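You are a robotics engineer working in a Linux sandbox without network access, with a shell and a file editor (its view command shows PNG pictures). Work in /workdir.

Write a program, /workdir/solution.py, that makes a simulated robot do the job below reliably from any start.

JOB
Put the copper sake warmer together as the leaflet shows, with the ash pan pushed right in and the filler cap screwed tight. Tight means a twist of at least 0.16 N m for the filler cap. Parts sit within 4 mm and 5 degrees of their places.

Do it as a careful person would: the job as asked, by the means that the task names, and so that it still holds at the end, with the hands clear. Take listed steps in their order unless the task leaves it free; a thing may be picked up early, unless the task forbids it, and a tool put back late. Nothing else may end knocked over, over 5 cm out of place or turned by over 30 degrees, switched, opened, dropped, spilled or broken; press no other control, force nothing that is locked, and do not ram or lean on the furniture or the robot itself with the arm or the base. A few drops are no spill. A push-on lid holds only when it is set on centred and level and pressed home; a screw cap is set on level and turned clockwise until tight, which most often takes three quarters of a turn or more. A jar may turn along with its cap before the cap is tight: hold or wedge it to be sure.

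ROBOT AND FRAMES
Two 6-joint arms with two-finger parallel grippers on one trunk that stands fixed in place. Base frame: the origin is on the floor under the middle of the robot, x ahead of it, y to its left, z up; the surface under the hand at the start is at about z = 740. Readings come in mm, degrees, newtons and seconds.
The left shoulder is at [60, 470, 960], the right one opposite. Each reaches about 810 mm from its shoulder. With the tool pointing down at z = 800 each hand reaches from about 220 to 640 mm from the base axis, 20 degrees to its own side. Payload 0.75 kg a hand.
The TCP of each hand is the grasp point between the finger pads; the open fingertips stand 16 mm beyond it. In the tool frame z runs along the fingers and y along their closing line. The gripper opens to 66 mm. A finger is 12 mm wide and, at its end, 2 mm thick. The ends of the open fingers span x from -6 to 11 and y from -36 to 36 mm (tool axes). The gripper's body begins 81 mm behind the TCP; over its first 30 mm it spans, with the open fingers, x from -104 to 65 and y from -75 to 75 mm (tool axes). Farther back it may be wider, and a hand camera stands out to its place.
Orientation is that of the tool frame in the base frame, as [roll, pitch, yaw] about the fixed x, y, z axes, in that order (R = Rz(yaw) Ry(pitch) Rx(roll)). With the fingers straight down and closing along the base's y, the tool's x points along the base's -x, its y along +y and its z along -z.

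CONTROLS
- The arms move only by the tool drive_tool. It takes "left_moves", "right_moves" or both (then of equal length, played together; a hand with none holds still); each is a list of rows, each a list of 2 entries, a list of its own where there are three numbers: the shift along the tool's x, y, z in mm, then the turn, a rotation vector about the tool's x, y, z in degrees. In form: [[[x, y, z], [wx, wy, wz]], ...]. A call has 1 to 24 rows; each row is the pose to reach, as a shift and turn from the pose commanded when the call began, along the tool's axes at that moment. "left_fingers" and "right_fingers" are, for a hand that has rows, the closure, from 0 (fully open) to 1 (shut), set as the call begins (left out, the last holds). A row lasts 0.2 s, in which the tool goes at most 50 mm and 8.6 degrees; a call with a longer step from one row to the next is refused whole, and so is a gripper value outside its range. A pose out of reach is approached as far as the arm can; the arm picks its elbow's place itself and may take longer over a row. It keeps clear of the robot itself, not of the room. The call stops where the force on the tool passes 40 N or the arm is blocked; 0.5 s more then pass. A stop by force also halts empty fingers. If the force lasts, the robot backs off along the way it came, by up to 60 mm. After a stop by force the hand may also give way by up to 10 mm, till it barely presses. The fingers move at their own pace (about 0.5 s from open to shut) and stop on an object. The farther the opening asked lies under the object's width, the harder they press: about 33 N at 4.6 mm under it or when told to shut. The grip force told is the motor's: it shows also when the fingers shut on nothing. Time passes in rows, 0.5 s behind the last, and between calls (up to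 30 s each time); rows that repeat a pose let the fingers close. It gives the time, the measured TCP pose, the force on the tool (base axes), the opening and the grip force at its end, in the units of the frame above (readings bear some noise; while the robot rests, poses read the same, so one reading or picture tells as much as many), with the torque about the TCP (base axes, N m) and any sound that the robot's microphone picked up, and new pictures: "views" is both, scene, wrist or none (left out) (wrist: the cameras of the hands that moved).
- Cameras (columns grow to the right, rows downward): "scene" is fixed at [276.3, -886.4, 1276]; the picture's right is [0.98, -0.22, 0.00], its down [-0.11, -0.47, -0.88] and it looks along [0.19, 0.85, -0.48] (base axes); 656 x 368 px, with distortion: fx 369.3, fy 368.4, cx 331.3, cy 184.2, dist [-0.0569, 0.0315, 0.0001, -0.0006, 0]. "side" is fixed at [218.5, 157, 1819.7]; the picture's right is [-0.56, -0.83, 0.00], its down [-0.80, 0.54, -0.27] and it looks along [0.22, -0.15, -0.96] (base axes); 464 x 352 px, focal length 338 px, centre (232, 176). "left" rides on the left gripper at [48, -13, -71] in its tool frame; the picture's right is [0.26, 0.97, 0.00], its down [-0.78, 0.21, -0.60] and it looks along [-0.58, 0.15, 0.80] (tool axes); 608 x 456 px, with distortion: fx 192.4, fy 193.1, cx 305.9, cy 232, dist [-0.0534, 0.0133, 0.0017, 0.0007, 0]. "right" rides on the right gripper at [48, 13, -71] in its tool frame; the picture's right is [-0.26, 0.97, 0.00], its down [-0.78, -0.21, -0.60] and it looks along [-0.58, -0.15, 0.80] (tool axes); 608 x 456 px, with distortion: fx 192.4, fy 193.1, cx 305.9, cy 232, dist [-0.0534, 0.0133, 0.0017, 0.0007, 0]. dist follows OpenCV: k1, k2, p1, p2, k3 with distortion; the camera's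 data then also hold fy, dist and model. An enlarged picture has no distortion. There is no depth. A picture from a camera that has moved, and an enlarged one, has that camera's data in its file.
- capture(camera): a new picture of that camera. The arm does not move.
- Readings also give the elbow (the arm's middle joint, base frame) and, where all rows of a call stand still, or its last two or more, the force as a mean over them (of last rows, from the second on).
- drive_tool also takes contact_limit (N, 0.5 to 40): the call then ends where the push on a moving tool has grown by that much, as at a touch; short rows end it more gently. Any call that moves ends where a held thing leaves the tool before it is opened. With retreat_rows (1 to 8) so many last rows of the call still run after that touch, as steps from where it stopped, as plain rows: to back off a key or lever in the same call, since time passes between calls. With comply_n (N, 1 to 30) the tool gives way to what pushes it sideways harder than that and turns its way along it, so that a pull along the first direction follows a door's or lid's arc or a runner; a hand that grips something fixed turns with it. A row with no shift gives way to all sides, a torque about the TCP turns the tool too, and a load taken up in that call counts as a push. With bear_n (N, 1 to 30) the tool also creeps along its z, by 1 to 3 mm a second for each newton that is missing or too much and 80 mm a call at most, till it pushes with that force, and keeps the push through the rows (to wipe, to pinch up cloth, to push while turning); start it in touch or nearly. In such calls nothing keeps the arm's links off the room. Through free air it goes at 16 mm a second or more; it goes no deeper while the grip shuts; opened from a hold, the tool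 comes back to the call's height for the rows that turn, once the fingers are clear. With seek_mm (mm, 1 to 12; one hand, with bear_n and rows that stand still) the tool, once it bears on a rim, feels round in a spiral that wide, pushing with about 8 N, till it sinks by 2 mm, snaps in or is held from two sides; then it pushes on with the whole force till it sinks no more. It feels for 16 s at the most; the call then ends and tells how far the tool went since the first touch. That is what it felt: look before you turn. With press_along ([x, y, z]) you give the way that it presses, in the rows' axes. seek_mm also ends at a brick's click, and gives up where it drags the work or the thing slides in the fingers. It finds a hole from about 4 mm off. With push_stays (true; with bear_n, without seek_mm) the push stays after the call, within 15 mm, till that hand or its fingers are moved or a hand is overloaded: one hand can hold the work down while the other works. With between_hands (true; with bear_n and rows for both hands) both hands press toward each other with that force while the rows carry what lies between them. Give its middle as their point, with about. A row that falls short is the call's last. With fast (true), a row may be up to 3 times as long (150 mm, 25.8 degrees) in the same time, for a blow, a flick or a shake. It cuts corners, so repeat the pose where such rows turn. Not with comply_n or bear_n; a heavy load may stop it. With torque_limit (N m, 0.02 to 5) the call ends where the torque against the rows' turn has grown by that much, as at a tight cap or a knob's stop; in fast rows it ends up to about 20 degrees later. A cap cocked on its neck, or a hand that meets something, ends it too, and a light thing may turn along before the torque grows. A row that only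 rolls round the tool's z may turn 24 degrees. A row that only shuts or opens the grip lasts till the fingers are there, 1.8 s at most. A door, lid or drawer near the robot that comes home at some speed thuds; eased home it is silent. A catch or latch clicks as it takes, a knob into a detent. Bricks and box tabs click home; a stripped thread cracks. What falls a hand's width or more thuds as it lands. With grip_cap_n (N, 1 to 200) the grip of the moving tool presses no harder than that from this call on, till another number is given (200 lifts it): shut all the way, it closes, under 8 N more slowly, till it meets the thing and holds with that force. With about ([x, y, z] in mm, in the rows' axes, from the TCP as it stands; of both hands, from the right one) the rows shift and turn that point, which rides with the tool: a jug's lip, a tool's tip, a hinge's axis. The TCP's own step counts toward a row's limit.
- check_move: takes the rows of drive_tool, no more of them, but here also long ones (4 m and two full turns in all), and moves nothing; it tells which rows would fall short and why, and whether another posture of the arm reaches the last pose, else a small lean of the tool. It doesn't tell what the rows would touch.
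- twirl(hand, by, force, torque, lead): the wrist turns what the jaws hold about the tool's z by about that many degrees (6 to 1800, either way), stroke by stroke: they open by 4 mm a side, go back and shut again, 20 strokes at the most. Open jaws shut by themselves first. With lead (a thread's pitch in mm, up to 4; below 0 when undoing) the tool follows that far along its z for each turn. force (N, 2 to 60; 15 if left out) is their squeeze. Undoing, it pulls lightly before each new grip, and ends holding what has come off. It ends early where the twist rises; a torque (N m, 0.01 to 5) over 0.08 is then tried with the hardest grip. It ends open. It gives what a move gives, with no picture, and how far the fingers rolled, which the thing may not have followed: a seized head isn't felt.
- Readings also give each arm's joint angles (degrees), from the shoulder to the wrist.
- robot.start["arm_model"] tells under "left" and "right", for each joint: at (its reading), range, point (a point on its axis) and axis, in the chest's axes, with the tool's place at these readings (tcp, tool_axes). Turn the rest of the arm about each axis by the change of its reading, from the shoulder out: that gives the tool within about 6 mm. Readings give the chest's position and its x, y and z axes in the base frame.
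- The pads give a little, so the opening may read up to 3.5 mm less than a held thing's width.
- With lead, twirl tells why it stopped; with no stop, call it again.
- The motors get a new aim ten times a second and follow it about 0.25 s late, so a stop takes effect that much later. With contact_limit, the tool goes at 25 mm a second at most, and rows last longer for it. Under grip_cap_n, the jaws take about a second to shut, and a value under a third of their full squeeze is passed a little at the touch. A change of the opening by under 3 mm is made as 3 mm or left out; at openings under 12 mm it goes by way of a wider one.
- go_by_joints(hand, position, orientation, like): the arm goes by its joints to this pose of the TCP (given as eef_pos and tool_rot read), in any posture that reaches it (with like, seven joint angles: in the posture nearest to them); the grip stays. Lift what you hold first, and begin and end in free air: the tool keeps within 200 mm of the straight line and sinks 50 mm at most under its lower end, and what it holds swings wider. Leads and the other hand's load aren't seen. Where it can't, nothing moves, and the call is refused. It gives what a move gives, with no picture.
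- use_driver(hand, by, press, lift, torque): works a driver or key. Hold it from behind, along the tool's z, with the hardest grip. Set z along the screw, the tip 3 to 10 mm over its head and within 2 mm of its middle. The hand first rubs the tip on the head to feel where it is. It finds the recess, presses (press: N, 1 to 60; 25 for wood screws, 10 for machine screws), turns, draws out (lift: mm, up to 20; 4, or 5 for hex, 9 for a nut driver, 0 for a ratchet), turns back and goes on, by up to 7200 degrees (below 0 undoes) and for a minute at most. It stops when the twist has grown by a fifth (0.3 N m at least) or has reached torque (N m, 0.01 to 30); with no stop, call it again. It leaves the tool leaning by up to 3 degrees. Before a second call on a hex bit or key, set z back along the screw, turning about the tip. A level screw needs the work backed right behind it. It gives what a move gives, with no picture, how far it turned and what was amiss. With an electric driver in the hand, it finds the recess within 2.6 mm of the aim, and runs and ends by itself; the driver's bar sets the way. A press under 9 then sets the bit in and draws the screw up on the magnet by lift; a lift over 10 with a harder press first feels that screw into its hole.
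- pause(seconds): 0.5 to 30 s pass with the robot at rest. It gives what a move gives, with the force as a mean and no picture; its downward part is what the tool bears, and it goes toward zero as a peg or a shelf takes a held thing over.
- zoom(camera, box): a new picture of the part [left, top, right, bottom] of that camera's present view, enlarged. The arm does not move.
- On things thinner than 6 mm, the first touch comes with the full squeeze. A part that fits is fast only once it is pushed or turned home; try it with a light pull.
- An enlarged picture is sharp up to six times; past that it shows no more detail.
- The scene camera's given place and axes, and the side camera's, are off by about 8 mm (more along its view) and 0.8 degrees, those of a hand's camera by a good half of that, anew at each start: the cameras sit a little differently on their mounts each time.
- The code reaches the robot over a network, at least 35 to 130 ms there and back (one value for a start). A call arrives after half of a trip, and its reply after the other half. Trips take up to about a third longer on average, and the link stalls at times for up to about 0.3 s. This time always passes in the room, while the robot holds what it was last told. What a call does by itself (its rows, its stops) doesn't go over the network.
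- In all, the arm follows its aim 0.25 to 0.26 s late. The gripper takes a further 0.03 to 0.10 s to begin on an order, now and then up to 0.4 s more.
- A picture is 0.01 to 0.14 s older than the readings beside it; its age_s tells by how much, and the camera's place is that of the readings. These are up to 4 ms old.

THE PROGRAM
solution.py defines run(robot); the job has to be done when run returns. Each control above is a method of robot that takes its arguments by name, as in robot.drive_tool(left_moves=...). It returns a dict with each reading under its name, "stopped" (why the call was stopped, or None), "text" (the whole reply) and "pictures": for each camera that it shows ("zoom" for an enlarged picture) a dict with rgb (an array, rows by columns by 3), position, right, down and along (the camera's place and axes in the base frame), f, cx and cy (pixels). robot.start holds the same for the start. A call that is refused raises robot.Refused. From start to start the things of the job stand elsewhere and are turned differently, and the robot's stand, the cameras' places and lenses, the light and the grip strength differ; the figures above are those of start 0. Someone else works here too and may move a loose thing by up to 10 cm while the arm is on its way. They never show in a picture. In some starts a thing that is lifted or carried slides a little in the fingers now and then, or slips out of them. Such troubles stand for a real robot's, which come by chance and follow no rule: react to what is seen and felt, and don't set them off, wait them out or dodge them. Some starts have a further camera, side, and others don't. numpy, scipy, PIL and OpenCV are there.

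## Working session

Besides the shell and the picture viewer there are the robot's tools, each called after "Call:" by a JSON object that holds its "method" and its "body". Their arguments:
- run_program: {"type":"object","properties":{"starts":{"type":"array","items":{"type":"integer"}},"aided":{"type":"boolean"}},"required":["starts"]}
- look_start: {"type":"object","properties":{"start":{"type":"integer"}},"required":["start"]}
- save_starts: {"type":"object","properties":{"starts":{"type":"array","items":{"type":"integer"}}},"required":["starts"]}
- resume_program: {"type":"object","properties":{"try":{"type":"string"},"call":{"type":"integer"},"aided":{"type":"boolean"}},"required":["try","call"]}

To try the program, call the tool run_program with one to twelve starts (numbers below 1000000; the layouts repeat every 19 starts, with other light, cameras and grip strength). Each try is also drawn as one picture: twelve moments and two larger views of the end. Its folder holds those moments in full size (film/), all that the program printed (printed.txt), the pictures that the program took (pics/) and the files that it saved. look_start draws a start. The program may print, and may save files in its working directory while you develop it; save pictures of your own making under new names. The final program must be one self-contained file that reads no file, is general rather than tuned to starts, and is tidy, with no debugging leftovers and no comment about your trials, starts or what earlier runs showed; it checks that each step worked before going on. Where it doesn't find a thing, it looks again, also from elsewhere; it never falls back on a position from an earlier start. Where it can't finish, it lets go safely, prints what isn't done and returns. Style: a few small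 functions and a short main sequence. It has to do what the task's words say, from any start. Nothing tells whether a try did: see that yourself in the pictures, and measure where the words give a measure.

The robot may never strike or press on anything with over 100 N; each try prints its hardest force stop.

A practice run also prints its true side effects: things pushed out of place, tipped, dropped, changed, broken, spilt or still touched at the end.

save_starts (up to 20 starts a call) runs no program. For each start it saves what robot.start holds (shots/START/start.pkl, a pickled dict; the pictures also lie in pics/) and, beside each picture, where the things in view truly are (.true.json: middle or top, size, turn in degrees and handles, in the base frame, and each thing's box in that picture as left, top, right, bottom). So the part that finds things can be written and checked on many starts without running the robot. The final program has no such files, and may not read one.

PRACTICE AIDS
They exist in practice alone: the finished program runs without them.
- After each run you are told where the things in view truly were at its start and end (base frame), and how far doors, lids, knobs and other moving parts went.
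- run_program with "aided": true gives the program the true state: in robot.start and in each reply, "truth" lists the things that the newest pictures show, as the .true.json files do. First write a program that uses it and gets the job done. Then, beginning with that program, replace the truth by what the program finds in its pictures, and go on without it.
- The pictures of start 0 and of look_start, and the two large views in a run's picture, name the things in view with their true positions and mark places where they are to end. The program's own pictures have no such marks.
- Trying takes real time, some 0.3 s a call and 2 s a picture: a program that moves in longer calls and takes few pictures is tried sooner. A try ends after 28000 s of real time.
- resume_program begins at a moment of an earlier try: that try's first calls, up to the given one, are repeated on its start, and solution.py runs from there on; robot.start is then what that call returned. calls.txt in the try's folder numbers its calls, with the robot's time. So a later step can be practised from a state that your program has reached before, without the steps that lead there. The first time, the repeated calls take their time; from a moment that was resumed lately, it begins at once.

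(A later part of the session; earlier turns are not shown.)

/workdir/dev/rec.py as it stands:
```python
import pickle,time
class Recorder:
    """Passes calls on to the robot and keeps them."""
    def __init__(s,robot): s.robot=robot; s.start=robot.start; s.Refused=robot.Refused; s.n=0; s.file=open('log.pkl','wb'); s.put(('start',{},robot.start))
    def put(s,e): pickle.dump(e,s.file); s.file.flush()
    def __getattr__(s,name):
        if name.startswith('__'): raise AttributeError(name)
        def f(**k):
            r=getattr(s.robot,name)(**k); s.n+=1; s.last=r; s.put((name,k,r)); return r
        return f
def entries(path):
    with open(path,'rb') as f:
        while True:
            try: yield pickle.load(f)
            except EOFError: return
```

```bash
cd /workdir; cat src/d_belief.py src/e_arm.py src/f_cell.py
```

```text
# ---------------------------------------------------------------- what is where

class Belief:
    """A Kalman filter over the errors of all its members."""

    def __init__(self):
        self.P, self.members = np.zeros((0, 0)), []

    def join(self, member, doubt):
        member.span = slice(len(self.P), len(self.P) + len(doubt))
        self.members.append(member)
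        self.P = np.pad(self.P, (0, len(doubt)))
        self.forget(member.span, doubt)

    def forget(self, span, doubt, keep=0.0):
        self.P[span] *= keep
        self.P[:, span] *= keep
        self.P[span, span] += (1 - keep ** 2) * np.diag(np.square(doubt, dtype=float))

    def learn(self, G, d, information, flaws):
        """Takes in a fit that moved a pose by the twist d. G: how the pose depends on the errors.

        flaws is the covariance of what even a sharp picture may be off by.
        """
        spread = G @ self.P @ G.T + 1e-9 * np.eye(6)
        gain = self.P @ G.T @ inv(np.eye(6) + information @ (spread + flaws))
        correction = gain @ (inv(spread) + information) @ d
        self.P = self.P - gain @ information @ G @ self.P
        self.P = (self.P + self.P.T) / 2
        for member in self.members:
            member.correct(correction[member.span])


class Thing:
    """A rigid thing with a pose in the frame of what carries it, or in the base frame."""

    def __init__(self, belief, shape, carrier=None, T=pose(), doubt=(0,) * 6):
        self.belief, self.shape, self.carrier, self.T = belief, shape, carrier, T
        belief.join(self, doubt)

    @property
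    def world(self):
        return self.T if self.carrier is None else self.carrier.world @ self.T

    def influence(self):
        """How the thing moves in the base frame with each error of the filter."""
        G = np.zeros((6, len(self.belief.P))) if self.carrier is None else self.carrier.influence()
        G[:, self.span] += adjoint(self.world)
        return G

    def correct(self, d):
        self.T = self.T @ nudge(d)

    def put(self, world, doubt, carrier=None):
        self.carrier, self.T = carrier, world if carrier is None else inv(carrier.world) @ world
        self.belief.forget(self.span, doubt)


class Part(Thing):
    """level: height of the top edges; period: the turn after which it looks the same, 0 if round."""

    def __init__(self, belief, name, shape, level, holds, period=0, foot=0):
        super().__init__(belief, shape)
        self.name, self.level, self.holds, self.period, self.foot = name, level, holds, period, foot
        self.turns = [pose(turn=UP * yaw) for yaw in range(0, 360, period or 15)]
        self.radius, self.height = norm(shape.corners[:, :2], axis=1).max(), shape.corners[:, 2].max()
        self.found = False

    @property
    def corners(self):
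        return apply(self.world, self.shape.corners)

    def loosen(self, doubt):
        """Allows for a small move: on the table a slide, elsewhere also a lean."""
        free = 0.02 if self.carrier is None else 1
        spread = doubt * np.array([1, 1, free, free, free, bool(self.period) * min(1, 60 / self.radius)])
        self.belief.P[self.span, self.span] += np.diag(spread ** 2)

    def stand(self, world, doubt):
        """Says that the part stands on the table at about this pose."""
        upright = pose((*world[:2, 3], TABLE + self.foot), UP * heading(world[:, 0]))
        loose = 2 if self.foot else 0.1
        self.put(upright, (doubt, doubt, 2 * loose, loose, loose, min(doubt, 6) if self.period else 0.01))


# ---------------------------------------------------------------- arms

def tool_pose(point, yaw, tilt):
    """The fingers at point, leaning by tilt toward the heading yaw, the camera behind them."""
    return pose(point, UP * yaw) @ pose(turn=(0, 180 - tilt, 0))


class Arm:
    """An arm whose readings are off by errors of its joints, their sag, its stand, and a passing rest."""
    STEADY = (1.5, 1.5, 1.5, 3, 2.5, 3) + (0.1, 0.1, 0.3, 0.3) + (5, 5, 5, 1, 1, 0.01)
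    PASSING = (0.7, 0.7, 0.7, 0.15, 0.15, 0.15)
    MOUNT = (3, 3, 6, 0.6, 0.6, 0.6)
    FRICTION = np.array([0.12, 0.3, 0.45, 0.12, 0.15, 0.12])
    GIVE = np.degrees(np.degrees(0.001 / np.array([43, 265, 227, 78, 37, 10])))
    GAIN, TRUST = 20, 1.5

    def __init__(self, robot, belief, name):
        self.robot, self.belief, self.name = robot, belief, name
        model, picture = robot.start["arm_model"][name], robot.start["pictures"][name]
        joints = np.array(model["point"] + [model["tcp"]])[[1, 3, 5, 7]]
        self.shoulder = joints[0] + robot.start["chest position"]
        self.upper, self.fore, self.hand = norm(np.diff(joints, axis=0), axis=1)
        self.errors, self.reading = np.zeros(22), None
        belief.join(self, self.STEADY + self.PASSING)
        self.note(robot.start)
        self.command = self.reading
        lens = pose(picture["position"])
        lens[:3, :3] = Rotation.from_matrix(np.c_[picture["right"], picture["down"], picture["along"]]).as_matrix()
        self.lens = picture["f"], np.array([picture["cx"], picture["cy"]])
        self.picture_size, self.drawn = np.array(picture["rgb"].shape[1::-1]), self.opening
        self.camera = Thing(belief, None, self, inv(self.reading) @ lens, self.MOUNT)
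        self.fingers = Thing(belief, finger_shape(self.opening), self, pose(), (1, 1, 1.5, 0.3, 0.3, 0.3))

    def note(self, reply):
        reading = pose(reply[self.name + "_eef_pos"])
        reading[:3, :3] = Rotation.from_euler("xyz", reply[self.name + "_tool_rot"], degrees=True).as_matrix()
        self.latest = reading, -np.sign(self.shoulder[1]) * reply[self.name + "_joint angles"][4]
        self.recall(*self.latest)
        self.opening = reply[self.name + "_width"]

    def recall(self, reading, roll):
        """Takes a tool pose and a forearm roll as the present ones; the passing errors fade with the way gone."""
        way = 0 if self.reading is None else norm(twist(self.reading, reading) * [1, 1, 1, 3, 3, 3])
        keep = np.exp(-way / 120)
        self.belief.forget(slice(self.span.stop - 6, self.span.stop), self.PASSING, keep)
        self.errors[-6:] *= keep
        self.reading, self.roll = reading, roll

    def limbs(self, T):
        """The elbow, which is up, the wrist, and the axis across the arm."""
        wrist = T[:3, 3] - self.hand * T[:3, 2]
        reach, out = norm(wrist - self.shoulder), unit(wrist - self.shoulder)
        across = unit(np.cross(UP, out))
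        ahead = (self.upper ** 2 - self.fore ** 2 + reach ** 2) / 2 / reach
        rise = np.sqrt(max(self.upper ** 2 - ahead ** 2, 400))
        return self.shoulder + ahead * out + rise * np.cross(out, across), wrist, across

    def bend(self, T):
        """The sine of the wrist's least bend on the way down to T."""
        elbow, wrist, across = self.limbs(T)
        axis = np.cross(unit(wrist - elbow), T[:3, 2])
        return norm(axis - min(0, axis @ across) * across)

    def jacobian(self, T):
        """The tool's twist for one degree of each joint."""
        elbow, wrist, across = self.limbs(T)
        forearm = unit(wrist - elbow)
        hinge, now = np.cross(forearm, T[:3, 2]), pose(turn=forearm * self.roll)[:3, :3] @ across
        axes = np.array([UP, across, across, forearm, unit(hinge * np.sign(hinge @ now) + 0.05 * now), T[:3, 2]])
        points = np.array([self.shoulder, self.shoulder, elbow, wrist, wrist, wrist])
        return np.vstack([np.radians(np.cross(axes, T[:3, 3] - points)).T, axes.T])

    def error_model(self, reading):
        J = self.jacobian(reading)
        return np.c_[J, (J * J[2])[:, 1:5], adjoint(pose(self.shoulder - reading[:3, 3])), np.eye(6)]

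    @property
    def world(self):
        return twisted(self.reading, self.error_model(self.reading) @ self.errors)

    def influence(self):
        G = np.zeros((6, len(self.belief.P)))
        G[:, self.span] = adjoint(pose(self.world[:3, 3])) @ self.error_model(self.reading)
        return G

    def correct(self, d):
        self.errors += d

    def as_read(self, T):
        """What the arm will read when it truly stands at T."""
        guess = twisted(T, -self.error_model(T) @ self.errors)
        return twisted(T, -self.error_model(guess) @ self.errors)

    def slack(self, T):
        """How much farther the arm could stretch from the pose T."""
        wrist = T[:3, 3] - self.hand * T[:3, 2] - self.shoulder
        return min(self.upper + self.fore - 6 - norm(wrist), norm(wrist[:2]) - 170)

    def within_reach(self, T):
        """The pose, drawn toward the shoulder as far as need be."""
        inward = pose(2 * unit((self.shoulder - T[:3, 3]) * [1, 1, 0]))
        while self.slack(T) < 0 and norm((T[:3, 3] - self.shoulder)[:2]) > 400:
            T = inward @ T
        return T

    def call(self, control, **arguments):
        reply = getattr(self.robot, control)(**arguments)
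        self.note(reply)
        if abs(self.opening - self.drawn) > 0.3:
            self.fingers.shape, self.drawn = finger_shape(self.opening), self.opening
        return reply

    def send(self, poses, **options):
        rows = []
        for before, T in zip([self.command] + poses, poses):
            way = twist(before, T)
            steps = int(max(norm(way[:3]) / 48, norm(way[3:]) / 8.3)) + 1
            rows += [gap(self.command, twisted(before, way * (k + 1) / steps)) for k in range(steps)]
        self.command = poses[-1]
        return self.call("drive_tool", **{self.name + "_moves": np.reshape(rows, (-1, 2, 3)).tolist()}, **options)

    def move(self, goal, speed=130, force=None, **options):
        """Goes straight to a true pose. Each joint's aim leads it by its friction, and by the force to exert."""
        start, way = self.reading, twist(self.reading, self.as_read(goal))
        length = max(norm(way[:3]), 5.5 * norm(way[3:]))
        if length > 3.5 * speed:
            self.move(twisted(self.world, twist(self.world, goal) / 2), speed, force, **options)
            return self.move(goal, speed, force, **options)
        share = np.linspace(0, 1, int(length / speed * 5 + 3))
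        path = [twisted(start, way * s) for s in share - 0.5 * np.sin(2 * np.pi * share) / (2 * np.pi)]
        lead, aims, turned = solve(self.jacobian(start), twist(start, self.command)), [], 0
        for before, T in zip(path, path[1:]):
            J = self.jacobian(T)
            step, friction = solve(J, twist(before, T)), self.FRICTION + [0, 0.056 * abs(J[2, 1]), 0, 0, 0, 0]
            lead, turned = np.clip(lead + self.GAIN * step, -friction, friction), turned + step
            aims.append(twisted(T, J @ (lead if force is None else lead + self.GIVE * (force @ J[:3]))))
        reply = self.send(aims + aims[-1:], **options)
        if reply["stopped"]:
            self.command = self.reading
        elif force is None:
            J = self.jacobian(self.reading)
            seen = np.clip(solve(J, twist(self.reading, self.command)), -friction, friction)
            trust = np.minimum(1, abs(turned) / self.TRUST)
            self.command = twisted(self.reading, J @ (seen + trust * (lead - seen)))
        return reply

    def travel(self, goal, height):
        """Goes to a pose by way of the given height."""
        for T in (self.world, goal):
            if T[2, 3] < height - 15:
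                self.move(self.within_reach(raised(T, height - T[2, 3])))
        self.move(self.within_reach(goal))

    def grip(self, opening):
        self.send([self.command] * 4, **{self.name + "_fingers": float(np.clip(1 - opening / 66, 0, 1))})

    def view(self, points=None):
        """A picture enlarged onto some points of the base frame, or of all that lies before the fingers."""
        f, centre = self.lens
        middle, width = centre - [0, 0.42 * f], 2.1 * f
        if points is not None:
            seen = apply(inv(self.camera.world), points)
            pixels = np.clip(seen[:, :2] / np.maximum(seen[:, 2:], 20) * f + centre, 0, 2 * centre)
            middle = (pixels.min(0) + pixels.max(0)) / 2
            width = np.clip((np.ptp(pixels, axis=0) * [1, 4 / 3]).max() + 30, 100, 1.9 * centre[0])
        half = width * np.array([0.5, 0.375])
        middle = np.clip(middle, half, np.maximum(half, self.picture_size - half))
        box = [int(edge) for edge in np.r_[middle - half, middle + half]]
        return View(self.robot.zoom(camera=self.name, box=box)["pictures"]["zoom"], self)


# ---------------------------------------------------------------- looking

Hold = namedtuple("Hold", "point heading width opening")
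SAFE = 980
STATIONS = ((430, 40, 1050, -10, 35), (370, 40, 1000, -35, 0), (520, 140, 1020, 15, 20),
            (400, 240, 1020, -45, 25), (550, 330, 1000, -10, 20), (370, 330, 1000, 10, 5))


class Missing(Setback):
    def __init__(self, part):
        super().__init__(f"the {part.name} is not where it was")
        self.part = part


class Scene:
    def __init__(self, robot):
        self.robot, self.belief, self.parts = robot, Belief(), []
        self.arms = self.left, self.right = [Arm(robot, self.belief, name) for name in ("left", "right")]
        walls = [Hold((-113, 6, 113), 90, 26, 46), Hold((121, -15, 110), 90, 8.6, 30)]
        walls += [Hold((x, -66, 110), way, 8, 30) for x, way in ((2, 180), (40, 180), (20, 0), (60, 0))]
        self.body = self.add("body", body_shape(), TOP, walls, 360)
        self.cover = self.add("bath cover", cover_shape(), 10, [Hold((-15, -28.8, 21), 180, 13.4, 34)], 360)
        self.pan = self.add("ash pan", pan_shape(), 26, [Hold((0, -38, 13), 90, 16, 34)], 360)
        frame = [Hold((0, y, 60), 90, 54, 66) for y in (0, -30)]
        bars = [Hold((-3, y, 63), 0, 32.4, 37) for y in (0, -10, 10)]
        self.grill = self.add("grill", grill_shape(), 64, frame + bars, 180)
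        self.pot = self.add("fire pot", pot_shape(), 76, [Hold((0, 0, 70), 0, 56, 66)])
        self.beakers = [self.add("beaker", beaker_shape(), 116, [Hold((0, 0, 103), 0, 48, 62)]) for _ in range(2)]
        self.lids = [self.add("beaker lid", lid_shape(), 12, [Hold((0, 0, 23), 0, 14, 34)]) for _ in range(2)]
        self.briquette = self.add("briquette", briquette_shape(), 46, [Hold((0, 0, 42), 0, 44, 60)])
        self.thermometer = self.add("thermometer", thermometer_shape(), 83, [Hold((0, 0, 80), 0, 36, 50)], foot=3.5)
        self.cap = self.add("filler cap", cap_shape(), 18, [Hold((-2.2, 0, 11), 0, 32, 50)])
        self.left_parts = self.pan, self.pot, self.briquette, self.grill, self.thermometer

    def add(self, *description, **more):
        self.parts.append(Part(self.belief, *description, **more))
        return self.parts[-1]

    def known(self):
        return [part for part in self.parts if part.found]

    def screens(self, arm, but):
        camera = arm.camera.world
        return [(thing.shape, inv(thing.world) @ camera) for thing in self.known() + [arm.fingers] if thing is not but]

    def compare(self, view, thing, least=25):
        """Fits a thing in a view. Gives the share of its edges that match, and what there is to learn."""
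        camera = view.arm.camera
        G = inv(adjoint(thing.world)) @ (thing.influence() - camera.influence())
        prior = inv(camera.world) @ thing.world
        found = best_fit(view, thing.shape, prior, G @ self.belief.P @ G.T, self.screens(view.arm, thing), least)
        if found is None:
            return None, None
        depth = 0.004 * np.r_[inv(prior)[:3, 3], 0, 0, 0]
        return found[1], (G, gap(prior, found[0]), found[2], np.outer(depth, depth) + 0.05 ** 2 * np.eye(6))

    def match(self, view, thing, enough=0.4):
        """Corrects the belief by a thing in a view, if it is there."""
        share, lesson = self.compare(view, thing)
        if share is None or share < enough:
            return False
        self.belief.learn(*lesson)
        view.T = view.arm.camera.world
        return True

    def replay(self, views):
        """Goes through earlier views, each with its arm as it was read then."""
        for view in views:
            view.arm.recall(*view.reading)
            view.T = view.arm.camera.world
            yield view
        for arm in self.arms:
            arm.recall(*arm.latest)

    def support(self, part, T, views, doubt):
        """How well the nearest views bear out that the part stands at about T."""
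        part.stand(T, doubt)
        middle = T[:3, 3] + UP * part.level
        views = sorted((view for view in views if view.shows(middle)), key=lambda view: norm(view.T[:3, 3] - middle))
        shares = [self.compare(view, part)[0] for view in self.replay(views[:4])]
        shares = [share for share in shares if share is not None]
        return (sum(shares) + 0.1) / (len(shares) + 0.3)

    def vacant(self, T):
        return all(outside(other.corners, T[:2, 3]) > 12 for other in self.known() if other.carrier is None)

    def discover(self, part, views):
        """Searches the views for a part on the table."""
        part.found, blur = False, 2 if part is self.body else 1
        places = [spot for spot in spots(views, part, (200, -640), (320, 640), blur) if self.vacant(spot[1])]
        support, T = best((merit / 2 + self.support(part, T, views, 6 * blur), T) for merit, T in places[:6])
        if support > 0.55:
            part.found = True
            part.stand(T, 6 * blur)
            for view in self.replay(views):
                self.match(view, part)
        return part.found

    def tour(self, arm, stations):
        """Pictures from several stations, each matched with the things that are known."""
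        views, side = [], np.sign(arm.shoulder[1])
        for x, y, z, yaw, tilt in stations:
            arm.travel(tool_pose((x, y * side, z), yaw * side, tilt), SAFE)
            views.append(arm.view())
            for thing in [arm.fingers] + self.known():
                self.match(views[-1], thing, 0.55)
        return views

    def survey(self):
        """Finds the body, learns the arms' errors from it, and finds the other parts."""
        views = []
        for arm in self.arms:
            self.clear_for(arm)
            for station in STATIONS:
                views += self.tour(arm, [station])
                if not self.body.found:
                    self.discover(self.body, views[-1:])
        for view in self.replay(views):
            self.match(view, self.body, 0.55)
        for part in self.parts:
            if not (part.found or self.discover(part, views)):
                self.search(part)

    def search(self, part):
        """Looks all over the table for a part."""
        part.found, views = False, []
        for arm in sorted(self.arms, key=lambda arm: norm(arm.shoulder - part.world[:3, 3])):
            self.clear_for(arm)
            views += self.tour(arm, [(x - 20, y + 40, z, yaw + 10, tilt + 5) for x, y, z, yaw, tilt in STATIONS])
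            if self.discover(part, views):
                return
        raise Setback(f"the {part.name} is not to be found")

    def clear_for(self, worker):
        """Takes every arm but the worker out of the way."""
        for arm in self.arms:
            rest = tool_pose((300, arm.shoulder[1], 1050), 0, 0)
            if arm is not worker and norm(twist(arm.world, rest)[:3]) > 80:
                arm.travel(rest, SAFE)

    def recognise(self, view, thing, doubt, enough, needed):
        """Matches a thing that may have moved a little or, if much of it shows and fits clearly better, a lot."""
        before, trials = self.belief.P, []
        for widen, least, handicap in ((doubt, 14, 0), (4, 65, 0.06), (12, 65, 0.1)):
            self.belief.P = before.copy()
            thing.loosen(widen)
            share, lesson = self.compare(view, thing, least)
            if share is not None:
                trials.append((share - handicap, (self.belief.P, lesson)))
                if share > 0.6:
                    break
        share, choice = best(trials)
        self.belief.P = choice[0] if share >= enough else before
        if share >= enough:
            self.belief.learn(*choice[1])
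        elif needed or len(trials) > 1:
            raise Missing(thing)

    def look(self, arm, things, points, doubt=1.0, enough=0.4):
        """Corrects the belief by a close picture of some things; the first has to show, the others may be hidden."""
        view = arm.view(points)
        self.match(view, arm.fingers)
        for thing in things:
            self.recognise(view, thing, doubt, enough, thing is things[0])
```

```bash
cd /workdir; cat src/g_hands.py src/h_body.py src/i_job.py
```

```text
# ---------------------------------------------------------------- handling

PINCH = np.array([2.2, 0, 11])
TILTS, STEEP_TILTS = range(0, 46, 5), range(0, 66, 5)
STAND = (170, 840)  # x and z of the front edge of the robot's stand


def grasp_pose(hold, tilt):
    return tool_pose(hold.point, hold.heading, tilt) @ pose(-PINCH)


def comfort(scene, arm, T, opening, part, hover):
    """How well the hand can stand at T, and hover off it; minus infinity out of reach or against something."""
    slack = min(arm.slack(T), arm.slack(pose(hover) @ T))
    askew = abs(wrap(heading(T[:3, 1]) - 90 - heading(T[:3, 3] - arm.shoulder)))
    if slack < 0 or askew > 135:
        return -np.inf
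    points = apply(T, hand_points(opening))
    robot = [np.maximum(*(points[:, ::2] - STAND).T), norm((points - arm.shoulder)[:, :2], axis=1) - 140]
    others = [other.shape.distance(apply(inv(other.world), points)) for other in scene.known() if other is not part]
    room = np.min([points[:, 2] - TABLE] + robot + others, 0)
    tilt = np.degrees(np.arccos(-T[2, 2].clip(-1, 1)))
    strain = np.exp(-room.clip(0) / 5).sum() + 4 * np.exp(-slack / 20) + askew / 60 + abs(tilt - 15) / 30
    return -strain - 3 * np.exp(-arm.bend(T) / 0.15) if room.min() > 0 else -np.inf


def choose_grasp(scene, arm, part, goals, hover, tilts):
    """The grasp that suits both where the part stands and one of the goals."""
    def options():
        for hold, tilt in itertools.product(part.holds, tilts):
            G = grasp_pose(hold, tilt)
            here, grasp = best((comfort(scene, arm, part.world @ turn @ G, hold.opening, part, 45 * UP), turn @ G)
                               for turn in part.turns)
            yield here + max(comfort(scene, arm, goal @ G, hold.opening, part, hover) for goal in goals), (hold, grasp)
    return best(options())


def astray(thing, T, way=UP):
    """How far the corners of a thing lie from their places at T, mainly across the way."""
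    miss = apply(T, thing.shape.corners[:16]) - apply(thing.world, thing.shape.corners[:16])
    return norm(miss - 0.7 * np.outer(miss @ way, way), axis=1).max()


def bring(thing, T, within=np.inf, way=UP, tries=4, speed=60):
    """Moves what an arm carries to T, and corrects till the readings agree."""
    for _ in range(tries):
        if thing.carrier.move(T @ inv(thing.T), speed)["stopped"] or astray(thing, T, way) < within:
            return


def take(scene, arm, part, hold, grasp):
    """Closes the fingers on a part, looking at it on the way down."""
    scene.clear_for(arm)
    arm.grip(hold.opening)
    above = (TOP if part is scene.body else part.height) - hold.point[2]
    arm.travel(raised(part.world @ grasp, above + 55), SAFE)
    scene.look(arm, [part], np.vstack([part.corners, around(arm.world[:3, 3], 30)]), 2, 0.5)
    for height in (14, 14, 14):
        bring(arm.fingers, raised(part.world @ grasp, above + height))
        scene.look(arm, [part], around(apply(part.world @ grasp, PINCH), 45), 0.3, 0.45)
        if astray(arm.fingers, raised(part.world @ grasp, above + height)) < 5:
            break
    if astray(arm.fingers, raised(part.world @ grasp, above + 14)) > 2:
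        bring(arm.fingers, raised(part.world @ grasp, above + 10), 2, tries=2)
    bring(arm.fingers, part.world @ grasp, 1.5, tries=3, speed=40)
    arm.grip(0)
    if not -5 < arm.opening - hold.width < 5:
        raise Setback(f"the fingers missed the {part.name}")


def let_go(arm, opening):
    arm.move(arm.world)
    arm.grip(opening)
    arm.move(arm.within_reach(raised(arm.world, 45)), 60)


def pick_up(scene, arm, part, goals, hover, tilts):
    ease, (part.hold, grasp) = choose_grasp(scene, arm, part, goals, hover, tilts)
    if ease == -np.inf:
        raise Setback(f"the {part.name} is out of reach")
    take(scene, arm, part, part.hold, grasp)
    part.put(part.world, (1.5, 1.5, 1.5, 2, 2, 0.01), arm)
    arm.move(arm.within_reach(raised(arm.world, 60)), 60)
    scene.look(arm, [part], part.corners)


def carry(scene, part, goals, hover):
    """Brings a held part to hover off the goal that suits its arm best, and gives that goal."""
    arm = part.carrier
    _, goal = best((comfort(scene, arm, goal @ inv(part.T), part.hold.opening, part, hover), goal) for goal in goals)
    tallest = max(other.corners[:, 2].max() for other in scene.known() if other is not part)
    arm.travel(pose(hover) @ goal @ inv(part.T), tallest + part.hold.point[2] + 30)
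    return goal


def free_spots(scene, part, lane):
    """Places outside the lane within easy reach of the arm that is to fit the part, each with its turns."""
    shoulder = (scene.left if part in scene.left_parts else scene.right).shoulder
    others = [lane] + [other.corners for other in scene.known() if other is not part]
    free = [(x, y, TABLE) for x in range(280, 600, 20) for y in range(-560, 561, 20)
            if 340 < np.hypot(x - shoulder[0], y - shoulder[1]) < 520
            and min(outside(points, (x, y)) for points in others) > part.radius + 30]
    for spot in sorted(free, key=lambda spot: norm(spot - part.world[:3, 3]))[:40:4]:
        yield [pose(spot, UP * yaw) @ turn for yaw in ((-125, -95, -65) if part.period else [0]) for turn in part.turns]


def put_down(scene, part, goals):
    arm, goal = part.carrier, carry(scene, part, goals, 25 * UP)
    scene.look(arm, [part], part.corners)
    bring(part, goal, speed=40)
    part.stand(part.world, 2)
    let_go(arm, part.hold.opening)
    scene.look(arm, [part], around(goal[:3, 3], part.radius + 20))


def set_aside(scene, part, lane):
    for goals in free_spots(scene, part, lane):
        ease, arm = best((choose_grasp(scene, arm, part, goals, 25 * UP, STEEP_TILTS)[0], arm) for arm in scene.arms)
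        if ease > -np.inf:
            pick_up(scene, arm, part, goals, 25 * UP, STEEP_TILTS)
            return put_down(scene, part, goals)
    raise Setback(f"there is no room for the {part.name}")


def pan_lane(T):
    """The body at T with the room that the ash pan needs before it."""
    return apply(T, [(-125, 70, 0), (180, 70, 0), (180, -70, 0), (-35, -230, 0), (-125, -230, 0)])


def fetch(scene, arm, part, host, place, hover, tilts=TILTS):
    """Brings a part to hover off its place in the host, by way of a nearer spot if no grasp suits both ends."""
    goals = [host.world @ place @ turn for turn in part.turns]
    if choose_grasp(scene, arm, part, goals, hover, tilts)[0] == -np.inf:
        set_aside(scene, part, pan_lane(scene.body.world))
    pick_up(scene, arm, part, goals, hover, tilts)
    return inv(host.world) @ carry(scene, part, [host.world @ place @ turn for turn in part.turns], hover)


# ---------------------------------------------------------------- drawing the body within reach

def workplace(T):
    """The nearest pose of the body at which both arms reach all its openings."""
    return pose((np.clip(T[0, 3], 465, 480), np.clip(T[1, 3], 0, 25), TABLE), UP * np.clip(heading(T[:, 0]), -103, -93))


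def remoteness(T):
    ends = [(-125, 0, 0), (125, 0, 0)]
    return norm(apply(T, ends) - apply(workplace(T), ends), axis=1).mean()


def slid(T, point, shift):
    """Where the body comes to when one of its points is pulled straight by shift."""
    for _ in range(5):
        lever = T[:3, :3] @ point * [1, 1, 0]
        turn = np.degrees(np.cross(lever, shift / 5) / (135 ** 2 + lever @ lever))
        T = pose(T[:3, 3] + lever + shift / 5, turn) @ pose(-T[:3, 3] - lever) @ T
    return T


def pulls(scene):
    """Ways to take the body by a wall and pull it, each with its merit."""
    body = scene.body
    for arm, hold, share, aside in itertools.product(scene.arms, body.holds, (1.1, 1, 0.7, 0.4), (-30, 0, 30)):
        shift = share * (apply(workplace(body.world), hold.point) - apply(body.world, hold.point)) + [0, aside, 0]
        end = slid(body.world, hold.point, shift)
        ease, grasp = best((sum(comfort(scene, arm, T @ G, hold.opening, body, 35 * UP) for T in (body.world, end)), G)
                           for G in (grasp_pose(hold, tilt) for tilt in TILTS))
        yield 3 * ease - remoteness(end), (arm, hold, grasp, shift)


def pull(scene, arm, hold, grasp, shift):
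    """Pulls the body by a wall, with a lift that keeps it from tipping."""
    body = scene.body
    take(scene, arm, body, hold, grasp)
    start = body.world
    for share in (0.5, 1):
        end = slid(start, hold.point, shift * share)
        arm.move(end @ grasp, 50, force=6.5 * unit(shift) + 7 * UP)
    body.stand(pose(arm.world[:3, 3] - (end @ grasp)[:3, 3]) @ end, 10)
    let_go(arm, hold.opening)
    arm.travel(tool_pose(apply(body.world, (0, -70, 280)), -30 * np.sign(arm.shoulder[1]), 15), SAFE)
    scene.look(arm, [body], body.corners, enough=0.55)


def draw_near(scene, within):
    """Clears the table before the body and pulls the body there, as its openings lie beyond the arms' reach."""
    body = scene.body
    for _ in range(5):
        merit, choice = best(pulls(scene)) if remoteness(body.world) > within else (-np.inf, None)
        if merit == -np.inf:
            return
        _, hold, _, shift = choice
        way = [apply(slid(body.world, hold.point, shift * share), body.shape.corners) for share in (0, 0.5, 1)]
        lane = np.vstack(way + [pan_lane(workplace(body.world))])
        for part in scene.parts[1:]:
            if part.carrier is None and min(outside(lane, corner) for corner in part.corners) < 12:
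                set_aside(scene, part, lane)
        pull(scene, *choice)


# ---------------------------------------------------------------- the leaflet's steps

def nose(part, way):
    """The part's foremost corners along the way; of a round part, their middle."""
    ahead = part.shape.corners @ way
    corners = part.shape.corners[ahead > ahead.max() - 1.5]
    return corners if part.period else corners.mean(0, keepdims=True)


def shortfall(part, host, goal, way):
    """How far the nose of a part lies beside its goal in the host, and how far short of it."""
    miss = apply(goal, nose(part, way)) - apply(inv(host.world) @ part.world, nose(part, way))
    return norm(miss - np.outer(miss @ way, way), axis=1).max(), (miss @ way).mean()


def line_up(scene, part, host, mouth, way, eyes, within):
    """Steps a held part up to the pose mouth of its host, looking before each step."""
    for step in range(10):
        for eye in eyes:
            scene.look(eye, [part, host], apply(host.world @ mouth, part.shape.corners), 0.15)
        beside, short = shortfall(part, host, mouth, way)
        if beside < within + 0.06 * step and short < 5:
            return
        bring(part, host.world @ pose(-max(2.5, short * 0.4) * way) @ mouth, speed=30)


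def push(part, goal, force, speed=20):
    part.carrier.move(goal @ inv(part.T), speed, force)


def enter(scene, part, host, mouth, way, eyes, within, lead=(0, 0, 0)):
    """Gets the nose of a held part into its opening from beside it by lead, and tries again if it meets the rim."""
    for attempt in range(8):
        aside = lead + np.cross(way, RANDOM.normal(0, 0.25 * min(attempt, 3), 3))
        line_up(scene, part, host, pose(aside) @ mouth, way, eyes, within)
        push(part, host.world @ pose(4 * way) @ mouth, host.world[:3, :3] @ (2.5 * way), 8)
        if shortfall(part, host, mouth, way)[1] < -3.5:
            return
        bring(part, host.world @ pose(aside - 5 * way) @ mouth, speed=30)
        part.loosen(1)
        host.loosen(0.5)
    raise Setback(f"the {part.name} does not go in")


def leave(scene, part, host, place):
    """Lets go of a part and sees that it sits at its place."""
    arm = part.carrier
    part.put(host.world @ place, (1, 1, 4, 1, 1, 0.01), host)
    let_go(arm, part.hold.opening)
    scene.look(arm, [part], np.vstack([around(point, 15) for point in part.corners]))
    miss = gap(place, part.T)
    scene.debug = miss
    if norm(miss[:3]) > 30 or norm(miss[3:]) > 40:
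        raise Setback(f"the {part.name} does not sit in its place")


def seat(scene, arm, part, host, place, depth):
    """Lowers a part by depth into its place in the host."""
    place = fetch(scene, arm, part, host, place, (depth + 25) * UP)
    scene.look(arm, [part, host], np.vstack([part.corners, host.corners]))
    enter(scene, part, host, raised(place, depth), -UP, [arm], 0.6)
    push(part, host.world @ raised(place, -2), -UP, 30)
    leave(scene, part, host, place)


def slide_in(scene):
    """Pushes the ash pan into its slot, under the eye of the other hand."""
    pan, body, arm, eye = scene.pan, scene.body, scene.left, scene.right
    place, way = pose((FIRE_HOLE, -47.4, 13)), np.array([0.0, 1, 0])
    fetch(scene, arm, pan, body, place, body.world[:3, :3] @ (-125 * way + 60 * UP))
    eye.grip(66)
    eye.travel(tool_pose(apply(body.world, (35, -130, 120)), heading(body.world[:, 0]) + 160, 30), SAFE)
    scene.look(eye, [body], apply(body.world, around((FIRE_HOLE, -70, 40), 70)))
    bring(pan, body.world @ pose(-115 * way + 2.5 * UP) @ place)
    enter(scene, pan, body, pose(-100 * way) @ place, way, [eye, arm], 1.3, 2.5 * UP)
    force = 1
    while force < 12:
        scene.look(eye, [pan, body], np.vstack([pan.corners, apply(body.world, [(80, -70, 50), (-125, -70, TOP)])]), 0.5)
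        left = shortfall(pan, body, place, way)[1]
        if left < 1 and force > 4:
            break
        step = np.clip(left, 0, 8 if left > 70 else 14)
        push(pan, body.world @ pose((step - left) * way) @ place, body.world[:3, :3] @ (force * way))
        force = force + 2 if left - shortfall(pan, body, place, way)[1] < 0.6 * step + 1 else max(1, force - 1)
    leave(scene, pan, body, place)


def screw_on(scene):
    cap, body, arm = scene.cap, scene.body, scene.right
    place = fetch(scene, arm, cap, body, pose((NECK, 0, 127)), 36 * UP, [0])
    line_up(scene, cap, body, raised(place, 11), -UP, [arm], 0.6)
    arm.move(body.world @ raised(place, 3) @ inv(cap.T), 20, force=-3 * UP)
    reply = arm.call("twirl", hand=arm.name, by=720, force=15, torque=0.24, lead=2)
    scene.debug = reply["text"]
    arm.command = arm.reading
    leave(scene, cap, body, place)


def recover(scene, setback):
    """Frees the hands, and finds again what has gone missing."""
    lost = [setback.part] if isinstance(setback, Missing) else []
    for arm in scene.arms:
        for part in [part for part in scene.parts if part.carrier is arm]:
            if part not in lost and abs(arm.opening - part.hold.width) < 5:
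                put_down(scene, part, next(free_spots(scene, part, pan_lane(scene.body.world))))
            else:
                part.stand(part.world, 20)
                lost = [part]
        if arm.world[2, 3] < SAFE - 20:
            let_go(arm, min(66, arm.opening + 16))
    for part in lost:
        scene.search(part)


def steps(scene):
    left, right, body, cover = scene.left, scene.right, scene.body, scene.cover
    yield "the body", lambda: draw_near(scene, 12)
    yield "the ash pan", lambda: slide_in(scene)
    yield "the fire pot", lambda: seat(scene, left, scene.pot, body, pose((FIRE_HOLE, 0, 66)), 60)
    yield "the briquette", lambda: seat(scene, left, scene.briquette, scene.pot, pose(42 * UP), 34)
    yield "the grill", lambda: seat(scene, left, scene.grill, body, pose((FIRE_HOLE, 0, 116)), 10)
    yield "the bath cover", lambda: seat(scene, right, cover, body, pose((BATH, 0, 119)), 7)
    for beaker, x in zip(scene.beakers, (-33, 33)):
        yield "a beaker", lambda: seat(scene, right, beaker, cover, pose((x, 23.9, -66)), 76)
    for lid, beaker in zip(scene.lids, scene.beakers):
        yield "a beaker lid", lambda: seat(scene, right, lid, beaker, pose(109 * UP), 7)
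    yield "the thermometer", lambda: seat(scene, left, scene.thermometer, cover, pose((36, -37, -59.7)), 69.7)
    yield "the filler cap", lambda: screw_on(scene)
```

```bash
cd /workdir; cat dev/sol.sh dev/hooks.py dev/tr.sh dev/mont.py dev/build.py dev/dims.py; cat /tmp/p1.py
```

```text
#!/bin/bash
# sol.sh CKRUN FIRST LAST TRIES  |  sol.sh - LAST TRIES
if [ "$1" = "-" ]; then C="go(robot,last=$2,tries=$3)"; else D=$(ls -d /workdir/runs/$1*|head -1); C="go(robot,'$D/ck_$2.pkl',$2,$3,$4)"; grep -h "CHECKPOINT $2\$" $D/trace.txt; fi
printf "import sys; sys.path.insert(0,'/workdir/dev')\nfrom hooks import *\ndef run(robot): $C\n" > /workdir/solution.py
"""Logging, overlays and checkpoints for practice runs."""
from dbg import *
import rec,os,traceback,copy,sys
LOG=open('trace.txt','w'); CASES=open('cases.pkl','wb'); ST={'S':None,'R':None,'view':None,'drawn':[],'base':0}
def say(*a):
    print('#%d'%(ST['R'].n+ST['base']),*a,file=LOG,flush=True)
def flush():
    v=ST['view']
    if v is not None and ST['drawn']:
        os.makedirs('ov',exist_ok=True)
        im=(255*(v.rgb[:,:,::-1]/255.)**.6).astype(np.uint8)
        for px,col in ST['drawn']:
            for u in px: cv2.circle(im,tuple((u*16).round().astype(int)),9,col,-1,cv2.LINE_AA,4)
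        cv2.imwrite('ov/%03d.jpg'%v.n,im,[1,92])
    ST['view']=None; ST['drawn']=[]
_view=Arm.view
def view(s,points=None):
    flush(); v=_view(s,points); v.n=ST['R'].n+ST['base']; ST['view']=v; return v
Arm.view=view
_match=Scene.match; _compare=Scene.compare
def compare(s,v,t,*a):
    r=_compare(s,v,t,*a); ST['last']=r; ST.setdefault('all',[]).append(r[0]); return r
def record(s,v,t,before,sh,ok,note=''):
    if v is ST['view'] and sh is not None:
        key=lambda x:getattr(x,'name',None) or v.arm.opening
        others=[x for x in s.known()+[v.arm.fingers] if x is not t]
        pickle.dump(dict(n=v.n-ST['base'],name=key(t),prior=before,T=inv(v.arm.camera.world)@t.world,ok=ok,share=sh,cam=v.arm.camera.world,carrier=getattr(t.carrier,'name',None),screens=[(key(x),inv(x.world)@v.arm.camera.world) for x in others]),CASES); CASES.flush()
        T=inv(v.arm.camera.world)@t.world; E=visible(v,t.shape,T,s.screens(v.arm,t))
        ST['drawn'].append((v.pixels(apply(T,E[:,:3])),(0,255,0) if ok else (0,0,255)))
        if not ST.get('quiet') and (t is not v.arm.fingers or sh<.5): say('  see',v.arm.name[0],getattr(t,'name','fingers'),note or '%.2f'%sh,'n%d'%len(E),gap(before,T).round(1) if ok else 'NO')
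def match(s,v,t,*a,**k):
    before=inv(v.arm.camera.world)@t.world; ok=_match(s,v,t,*a,**k); record(s,v,t,before,ST['last'][0],ok); return ok
_rec=Scene.recognise
def recognise(s,v,t,*a,**k):
    before=inv(v.arm.camera.world)@t.world; ST['all']=[]; ok=False
    try: r=_rec(s,v,t,*a,**k); ok=True; return r
    finally:
        sh=[x for x in ST['all'] if x is not None]
        if sh: record(s,v,t,before,max(sh),ok,'/'.join('%.2f'%x for x in sh))
        else: say('  see',v.arm.name[0],t.name,'hidden')
Scene.match=match; Scene.compare=compare; Scene.recognise=recognise
_tour=Scene.tour
def tour(s,*a):
    ST['quiet']=True; r=_tour(s,*a); ST['quiet']=False; return r
Scene.tour=tour
_move=Arm.move
def move(s,goal,*a,**k):
    n=ST['R'].n; w=s.world; r=_move(s,goal,*a,**k)
    if not ST.get('quiet'): say('  mv',s.name[0],twist(w,goal)[:3].round(0),'miss',twist(goal,s.world).round(1),'F',np.round(r[s.name+'_wrist_force']),'w%.1f'%s.opening,r['stopped'] or '',k.get('force','') if k.get('force') is not None else '')
    return r
Arm.move=move
_grip=Arm.grip
def grip(s,o,*a,**k):
    _grip(s,o,*a,**k); say('  grip',o,'->',s.opening)
Arm.grip=grip
def traced(name):
    f=getattr(M,name)
    def g(*a,**k):
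        say(name,*[x.name for x in a if hasattr(x,'name')],*['tilt%.0f hd%.0f'%(np.degrees(np.arccos(-x[2,2])),heading(x[:3,1])-90) for x in a if name=='take' and isinstance(x,np.ndarray)]); return f(*a,**k)
    setattr(M,name,g)
for n in ('take','set_aside','carry','leave','line_up','seat','draw_near','recover','slide_in','screw_on'):
    if hasattr(M,n): traced(n)
_short=M.shortfall
def shortfall(*a):
    r=_short(*a); say('  off %.1f short %.1f'%r); return r
M.shortfall=shortfall
def save(S,tag):
    R=S.robot; S.robot=None
    for a in S.arms: a.robot=None
    pickle.dump((S,R.n+ST['base']),open('ck_%s.pkl'%tag,'wb')); S.robot=R
    for a in S.arms: a.robot=R
    say('CHECKPOINT',tag)
def begin(robot,ck=None):
    R=ST['R']=rec.Recorder(robot)
    if ck is None: S=Scene(R)
    else:
        S,ST['base']=pickle.load(open(ck,'rb')); S.robot=R
        for a in S.arms: a.robot=R
        F=Scene(rec_fake())
        for a in S.arms: a.fingers.shape=finger_shape(a.drawn); a.note(robot.start)
        for p,q in zip(S.parts,F.parts):
            for k,v in vars(q).items():
                if k not in('belief','carrier','T','span','found') and not isinstance(v,(Thing,Arm)): setattr(p,k,v)
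    ST['S']=S; return S
def rec_fake(): return Fake(pickle.load(open('/workdir/shots/0/start.pkl','rb')))
class guard:
    def __enter__(s): return s
    def __exit__(s,t,e,tb):
        flush()
        if t: say(''.join(traceback.format_exception(t,e,tb)[-4:])); print('FAILED',repr(e)[:200])
        return True

def go(robot,ck=None,first=0,last=99,tries=2):
    S=begin(robot,ck)
    with guard():
        if ck is None: S.survey(); save(S,'0')
        for k,(name,step) in enumerate(M.steps(S)):
            if not first<=k<=last: continue
            for t in range(tries):
                try: step(); break
                except Setback as e:
                    say('SETBACK',e); print('setback',k,e)
                    if t==tries-1: raise
                    M.recover(S,e)
            say('DONE',name,getattr(S,'debug','')); S.debug=''; save(S,str(k+1))
        S.clear_for(None)
#!/bin/bash
# tr.sh RUN FROM TO : trace lines of calls FROM..TO
sed 's/  */ /g; s/\[ /[/g; s/\. /  /g; s/\.\]/]/g; s/  */ /g; s/ \]/]/g; s/-0 /0 /g' /workdir/runs/$1*/trace.txt | awk -v a=$2 -v b=$3 '/^#/{n=substr($1,2)+0} n>=a&&n<=b' | cut -c1-${4:-140}
import cv2,numpy as np,sys
def mont(ims,out,cols=3,size=(608,456),names=None):
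    r=[]
    for k,i in enumerate(ims):
        s=min(size[0]/i.shape[1],size[1]/i.shape[0]); i=cv2.resize(i,None,fx=s,fy=s,interpolation=cv2.INTER_AREA if s<1 else cv2.INTER_CUBIC)
        c=np.zeros((size[1],size[0],3),np.uint8); i=i[:size[1],:size[0]]; c[:i.shape[0],:i.shape[1]]=i
        if names is not None: cv2.putText(c,str(names[k]),(4,16),0,0.55,(0,255,255),1,cv2.LINE_AA)
        r.append(c)
    while len(r)%cols: r.append(r[0]*0)
    cv2.imwrite(out,np.vstack([np.hstack(r[i:i+cols]) for i in range(0,len(r),cols)]))
if __name__=='__main__':
    mont([cv2.imread(f) for f in sys.argv[3:]],sys.argv[1],int(sys.argv[2]),names=[f.split('/')[-1] for f in sys.argv[3:]])
import glob
def text(): return ''.join(open(f).read() for f in sorted(glob.glob('/workdir/src/[a-z]_*.py'))).rstrip()+'\n'
def load():
    open('/workdir/dev/main.py','w').write(text())
    import importlib,sys
    sys.path.insert(0,'/workdir/dev'); importlib.invalidate_caches()
    return importlib.import_module('main')
from cases import *
def refine(make,D,sd,groups,scales=(4,3,2,1.5,1,1,.8),verbose=True):
    """groups: list of dict(T=T_cam_obj, S=prior cov, views=[(view,screens,C)]). make(**D)."""
    keys=[k for k in D if sd.get(k,sd.get('*',0))>0]; D=dict(D); D0=dict(D); n=len(keys); N=n+6*len(groups)
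    for g in groups: g['T0']=g['T']
    for sc in scales:
        H=np.zeros((N,N)); b=np.zeros(N); shares=[]
        shp=[make(**D)]+[make(**{**D,k:D[k]+1e-3}) for k in keys]
        for i,k in enumerate(keys): w=1/sd.get(k,sd.get('*'))**2; H[i,i]=w; b[i]=w*(D0[k]-D[k])
        for gi,g in enumerate(groups):
            sl=np.r_[np.arange(n),n+6*gi+np.arange(6)]; W=inv(g['S']); H[np.ix_(sl[n:],sl[n:])]+=W; b[sl[n:]]+=W@gap(g['T'],g['T0'])
            for v,screens,C in g['views']:
                T=C@g['T']; eye=inv(T)[:3,3]
                E=shp[0].outline(eye); ok=v.contains(apply(T,E[:,:3]))&~shp[0].hides(E[:,:3],eye,-.15)
                for s,back in screens: ok[ok]&=~s.hides(apply(back@T,E[ok,:3]),back[:3,3],.5)
                if ok.sum()<5: continue
                U,nr,wt,ch=v.linearise(E[ok],T); JD=[]
                s2=sc*max(0.7,0.25*v.f/np.median(apply(T,E[ok,:3])[:,2]))
                for s in shp[1:]:
                    E2=s.outline(eye); JD.append(((v.pixels(apply(T,E2[ok,:3]))-U)*nr).sum(1)/1e-3 if len(E2)==len(E) else np.zeros(ok.sum()))
                J=np.c_[np.array(JD).T,np.einsum('ij,ijk->ik',nr,ch)]
                pl,st=edge_peaks(v,U,nr,int(2.5*s2)+2); near=st*np.exp(-.5*(pl/s2)**2); w=J.T*wt/(near.sum(1)+.25)/(3*s2**2)
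                H[np.ix_(sl,sl)]+=w*near.sum(1)@J; b[sl]+=w@(near*pl).sum(1); shares.append((st*np.exp(-.5*(pl/1.4/s2*sc)**2)).max(1).mean())
        d=solve(H,b)
        for i,k in enumerate(keys): D[k]+=d[i]
        for gi,g in enumerate(groups): g['T']=g['T']@nudge(d[n+6*gi:n+6*gi+6])
    e=np.sqrt(np.diag(inv(H)))
    if verbose: print(' '.join(f'{k}={D[k]:.2f}({e[i]:.2f})' for i,k in enumerate(keys)),'share',np.mean(shares).round(3))
    return D
def groups(name,runs,keep=lambda c:True,least=.5,S=(2,2,2,1.5,1.5,1.5)):
    out=[]
    for run in sorted(sum((glob.glob('/workdir/runs/%s*'%a) for a in runs),[])):
        if os.path.exists(run+'/cases.pkl'):
            for c in cases(run,lambda c:c['name']==name and c['ok'] and c['share']>least and norm(c['T'][:3,3])<(400 if name=='body' else 230) and keep(c)):
                out.append(dict(T=c['T'],S=np.diag(S)**2.,views=[(c['view'],c['scr'],np.eye(4))],n='%s:%d'%(run.split('/')[-1][:3],c['n'])))
    return out
def show(gs,shape,out='/tmp/m.jpg',cols=3,gain=.6):
    ims=[]
    for g in gs:
        v,scr,C=g['views'][0]; T=C@g['T']; im=(255*(v.rgb[:,:,::-1]/255.)**gain).astype(np.uint8); E=visible(v,shape,T,scr)
        for u in v.pixels(apply(T,E[:,:3])): cv2.circle(im,tuple((u*16).round().astype(int)),10,(0,255,0),-1,cv2.LINE_AA,4)
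        ims.append(im)
    mont(ims,out,cols,names=[g['n'] for g in gs])
import os
import sys; sys.path.insert(0,'/workdir/dev')
from dims import *
def pan(w,y1,y0,h,t,pw,pt,ph,hw,hy,hz1,r,yn,cx,ct,cb,yi):
    s=Shape().rect(t-w,w-t,y0+t,yi,h).box(-pw,pw,y0-pt,y0,0,ph).rounded(-hw,hw,hy,y0-pt,0,hz1,r).panel(cx-w,w-cx,yn,cb,h-ct)
    for x in(-w,w):
        for z in(0,h): s.line((x,y0,z),(x,y1,z))
    return s.solid([(x,y,z) for x in(-w,w) for y in(y0,y1) for z in(0,h)]+[(x,yn,z) for x in(cx-w,w-cx) for z in(cb,h-ct)])
gs=groups('ash pan',['014','015','018','019','022'],lambda c:c['n']!=6,least=.55,S=(4,4,4,2,2,2)); T0=[g['T'] for g in gs]
for ct in(0.1,2):
  D=dict(w=35.2,y1=74.4,y0=-22.6,h=24.6,t=3.2,pw=40,pt=3,ph=31,hw=8,hy=-69.8,hz1=24.3,r=3,yn=77.4,cx=2,ct=ct,cb=2,yi=71.2)
  sh=pan(**D); out=[]
  for g,T in zip(gs,T0):
    v,scr,_=g['views'][0]; r=best_fit(v,sh,T,g['S'],scr); g['T']=r[0]; out.append(r[1])
  print(np.mean(out).round(3),end=' ')
  D=refine(pan,D,{'*':1,'y0':0,'pw':0,'yn':.3,'y1':0},gs,scales=(2,1.5,1,1,1,1))
show([g for g in gs if g['n'] in('022:21','022:28','022:4')],pan(**D))
```

View /workdir/runs/026_start9/ov/206.jpg

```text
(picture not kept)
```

```bash
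cd /workdir; ls runs/026_start9/ov runs/026_start9/pics | head -60; cat dev/cases.py; python dev/mont.py /tmp/m.jpg 2 $(ls runs/026_start9/ov/*.jpg | head -3) runs/026_start9/ov/192.jpg
```

```text
runs/026_start9/ov:
153.jpg
155.jpg
159.jpg
167.jpg
169.jpg
170.jpg
172.jpg
173.jpg
175.jpg
176.jpg
178.jpg
179.jpg
181.jpg
182.jpg
184.jpg
186.jpg
188.jpg
190.jpg
192.jpg
194.jpg
196.jpg
198.jpg
200.jpg
202.jpg
204.jpg
206.jpg

runs/026_start9/pics:
180_zoom.json
180_zoom.png
184_zoom.json
184_zoom.png
186_zoom.json
186_zoom.png
191_zoom.json
191_zoom.png
200_zoom.json
200_zoom.png
202_zoom.json
202_zoom.png
203_zoom.json
203_zoom.png
205_zoom.json
205_zoom.png
206_zoom.json
206_zoom.png
208_zoom.json
208_zoom.png
209_zoom.json
209_zoom.png
211_zoom.json
211_zoom.png
212_zoom.json
212_zoom.png
214_zoom.json
214_zoom.png
215_zoom.json
215_zoom.png
217_zoom.json
from dbg import *
from rec import entries
from mont import mont
import types,glob,sys
S0=Scene(Fake(pickle.load(open('/workdir/shots/0/start.pkl','rb'))))
SH={p.name:p.shape for p in S0.parts}; FS={}
def shape(k):
    if isinstance(k,str): return SH[k]
    k=round(k,1)
    if k not in FS: FS[k]=finger_shape(k)
    return FS[k]
def cases(run,keep=lambda c:True):
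    cs=[c for c in entries(run+'/cases.pkl') if keep(c)]; need={c['n'] for c in cs}
    for i,(n,k,r) in enumerate(entries(run+'/log.pkl')):
        if i in need:
            v=View(r['pictures']['zoom'],S0.left)
            for c in cs:
                if c['n']==i: yield dict(c,view=v,shape=shape(c['name']),scr=[(shape(k),B) for k,B in c['screens']],run=run)
```

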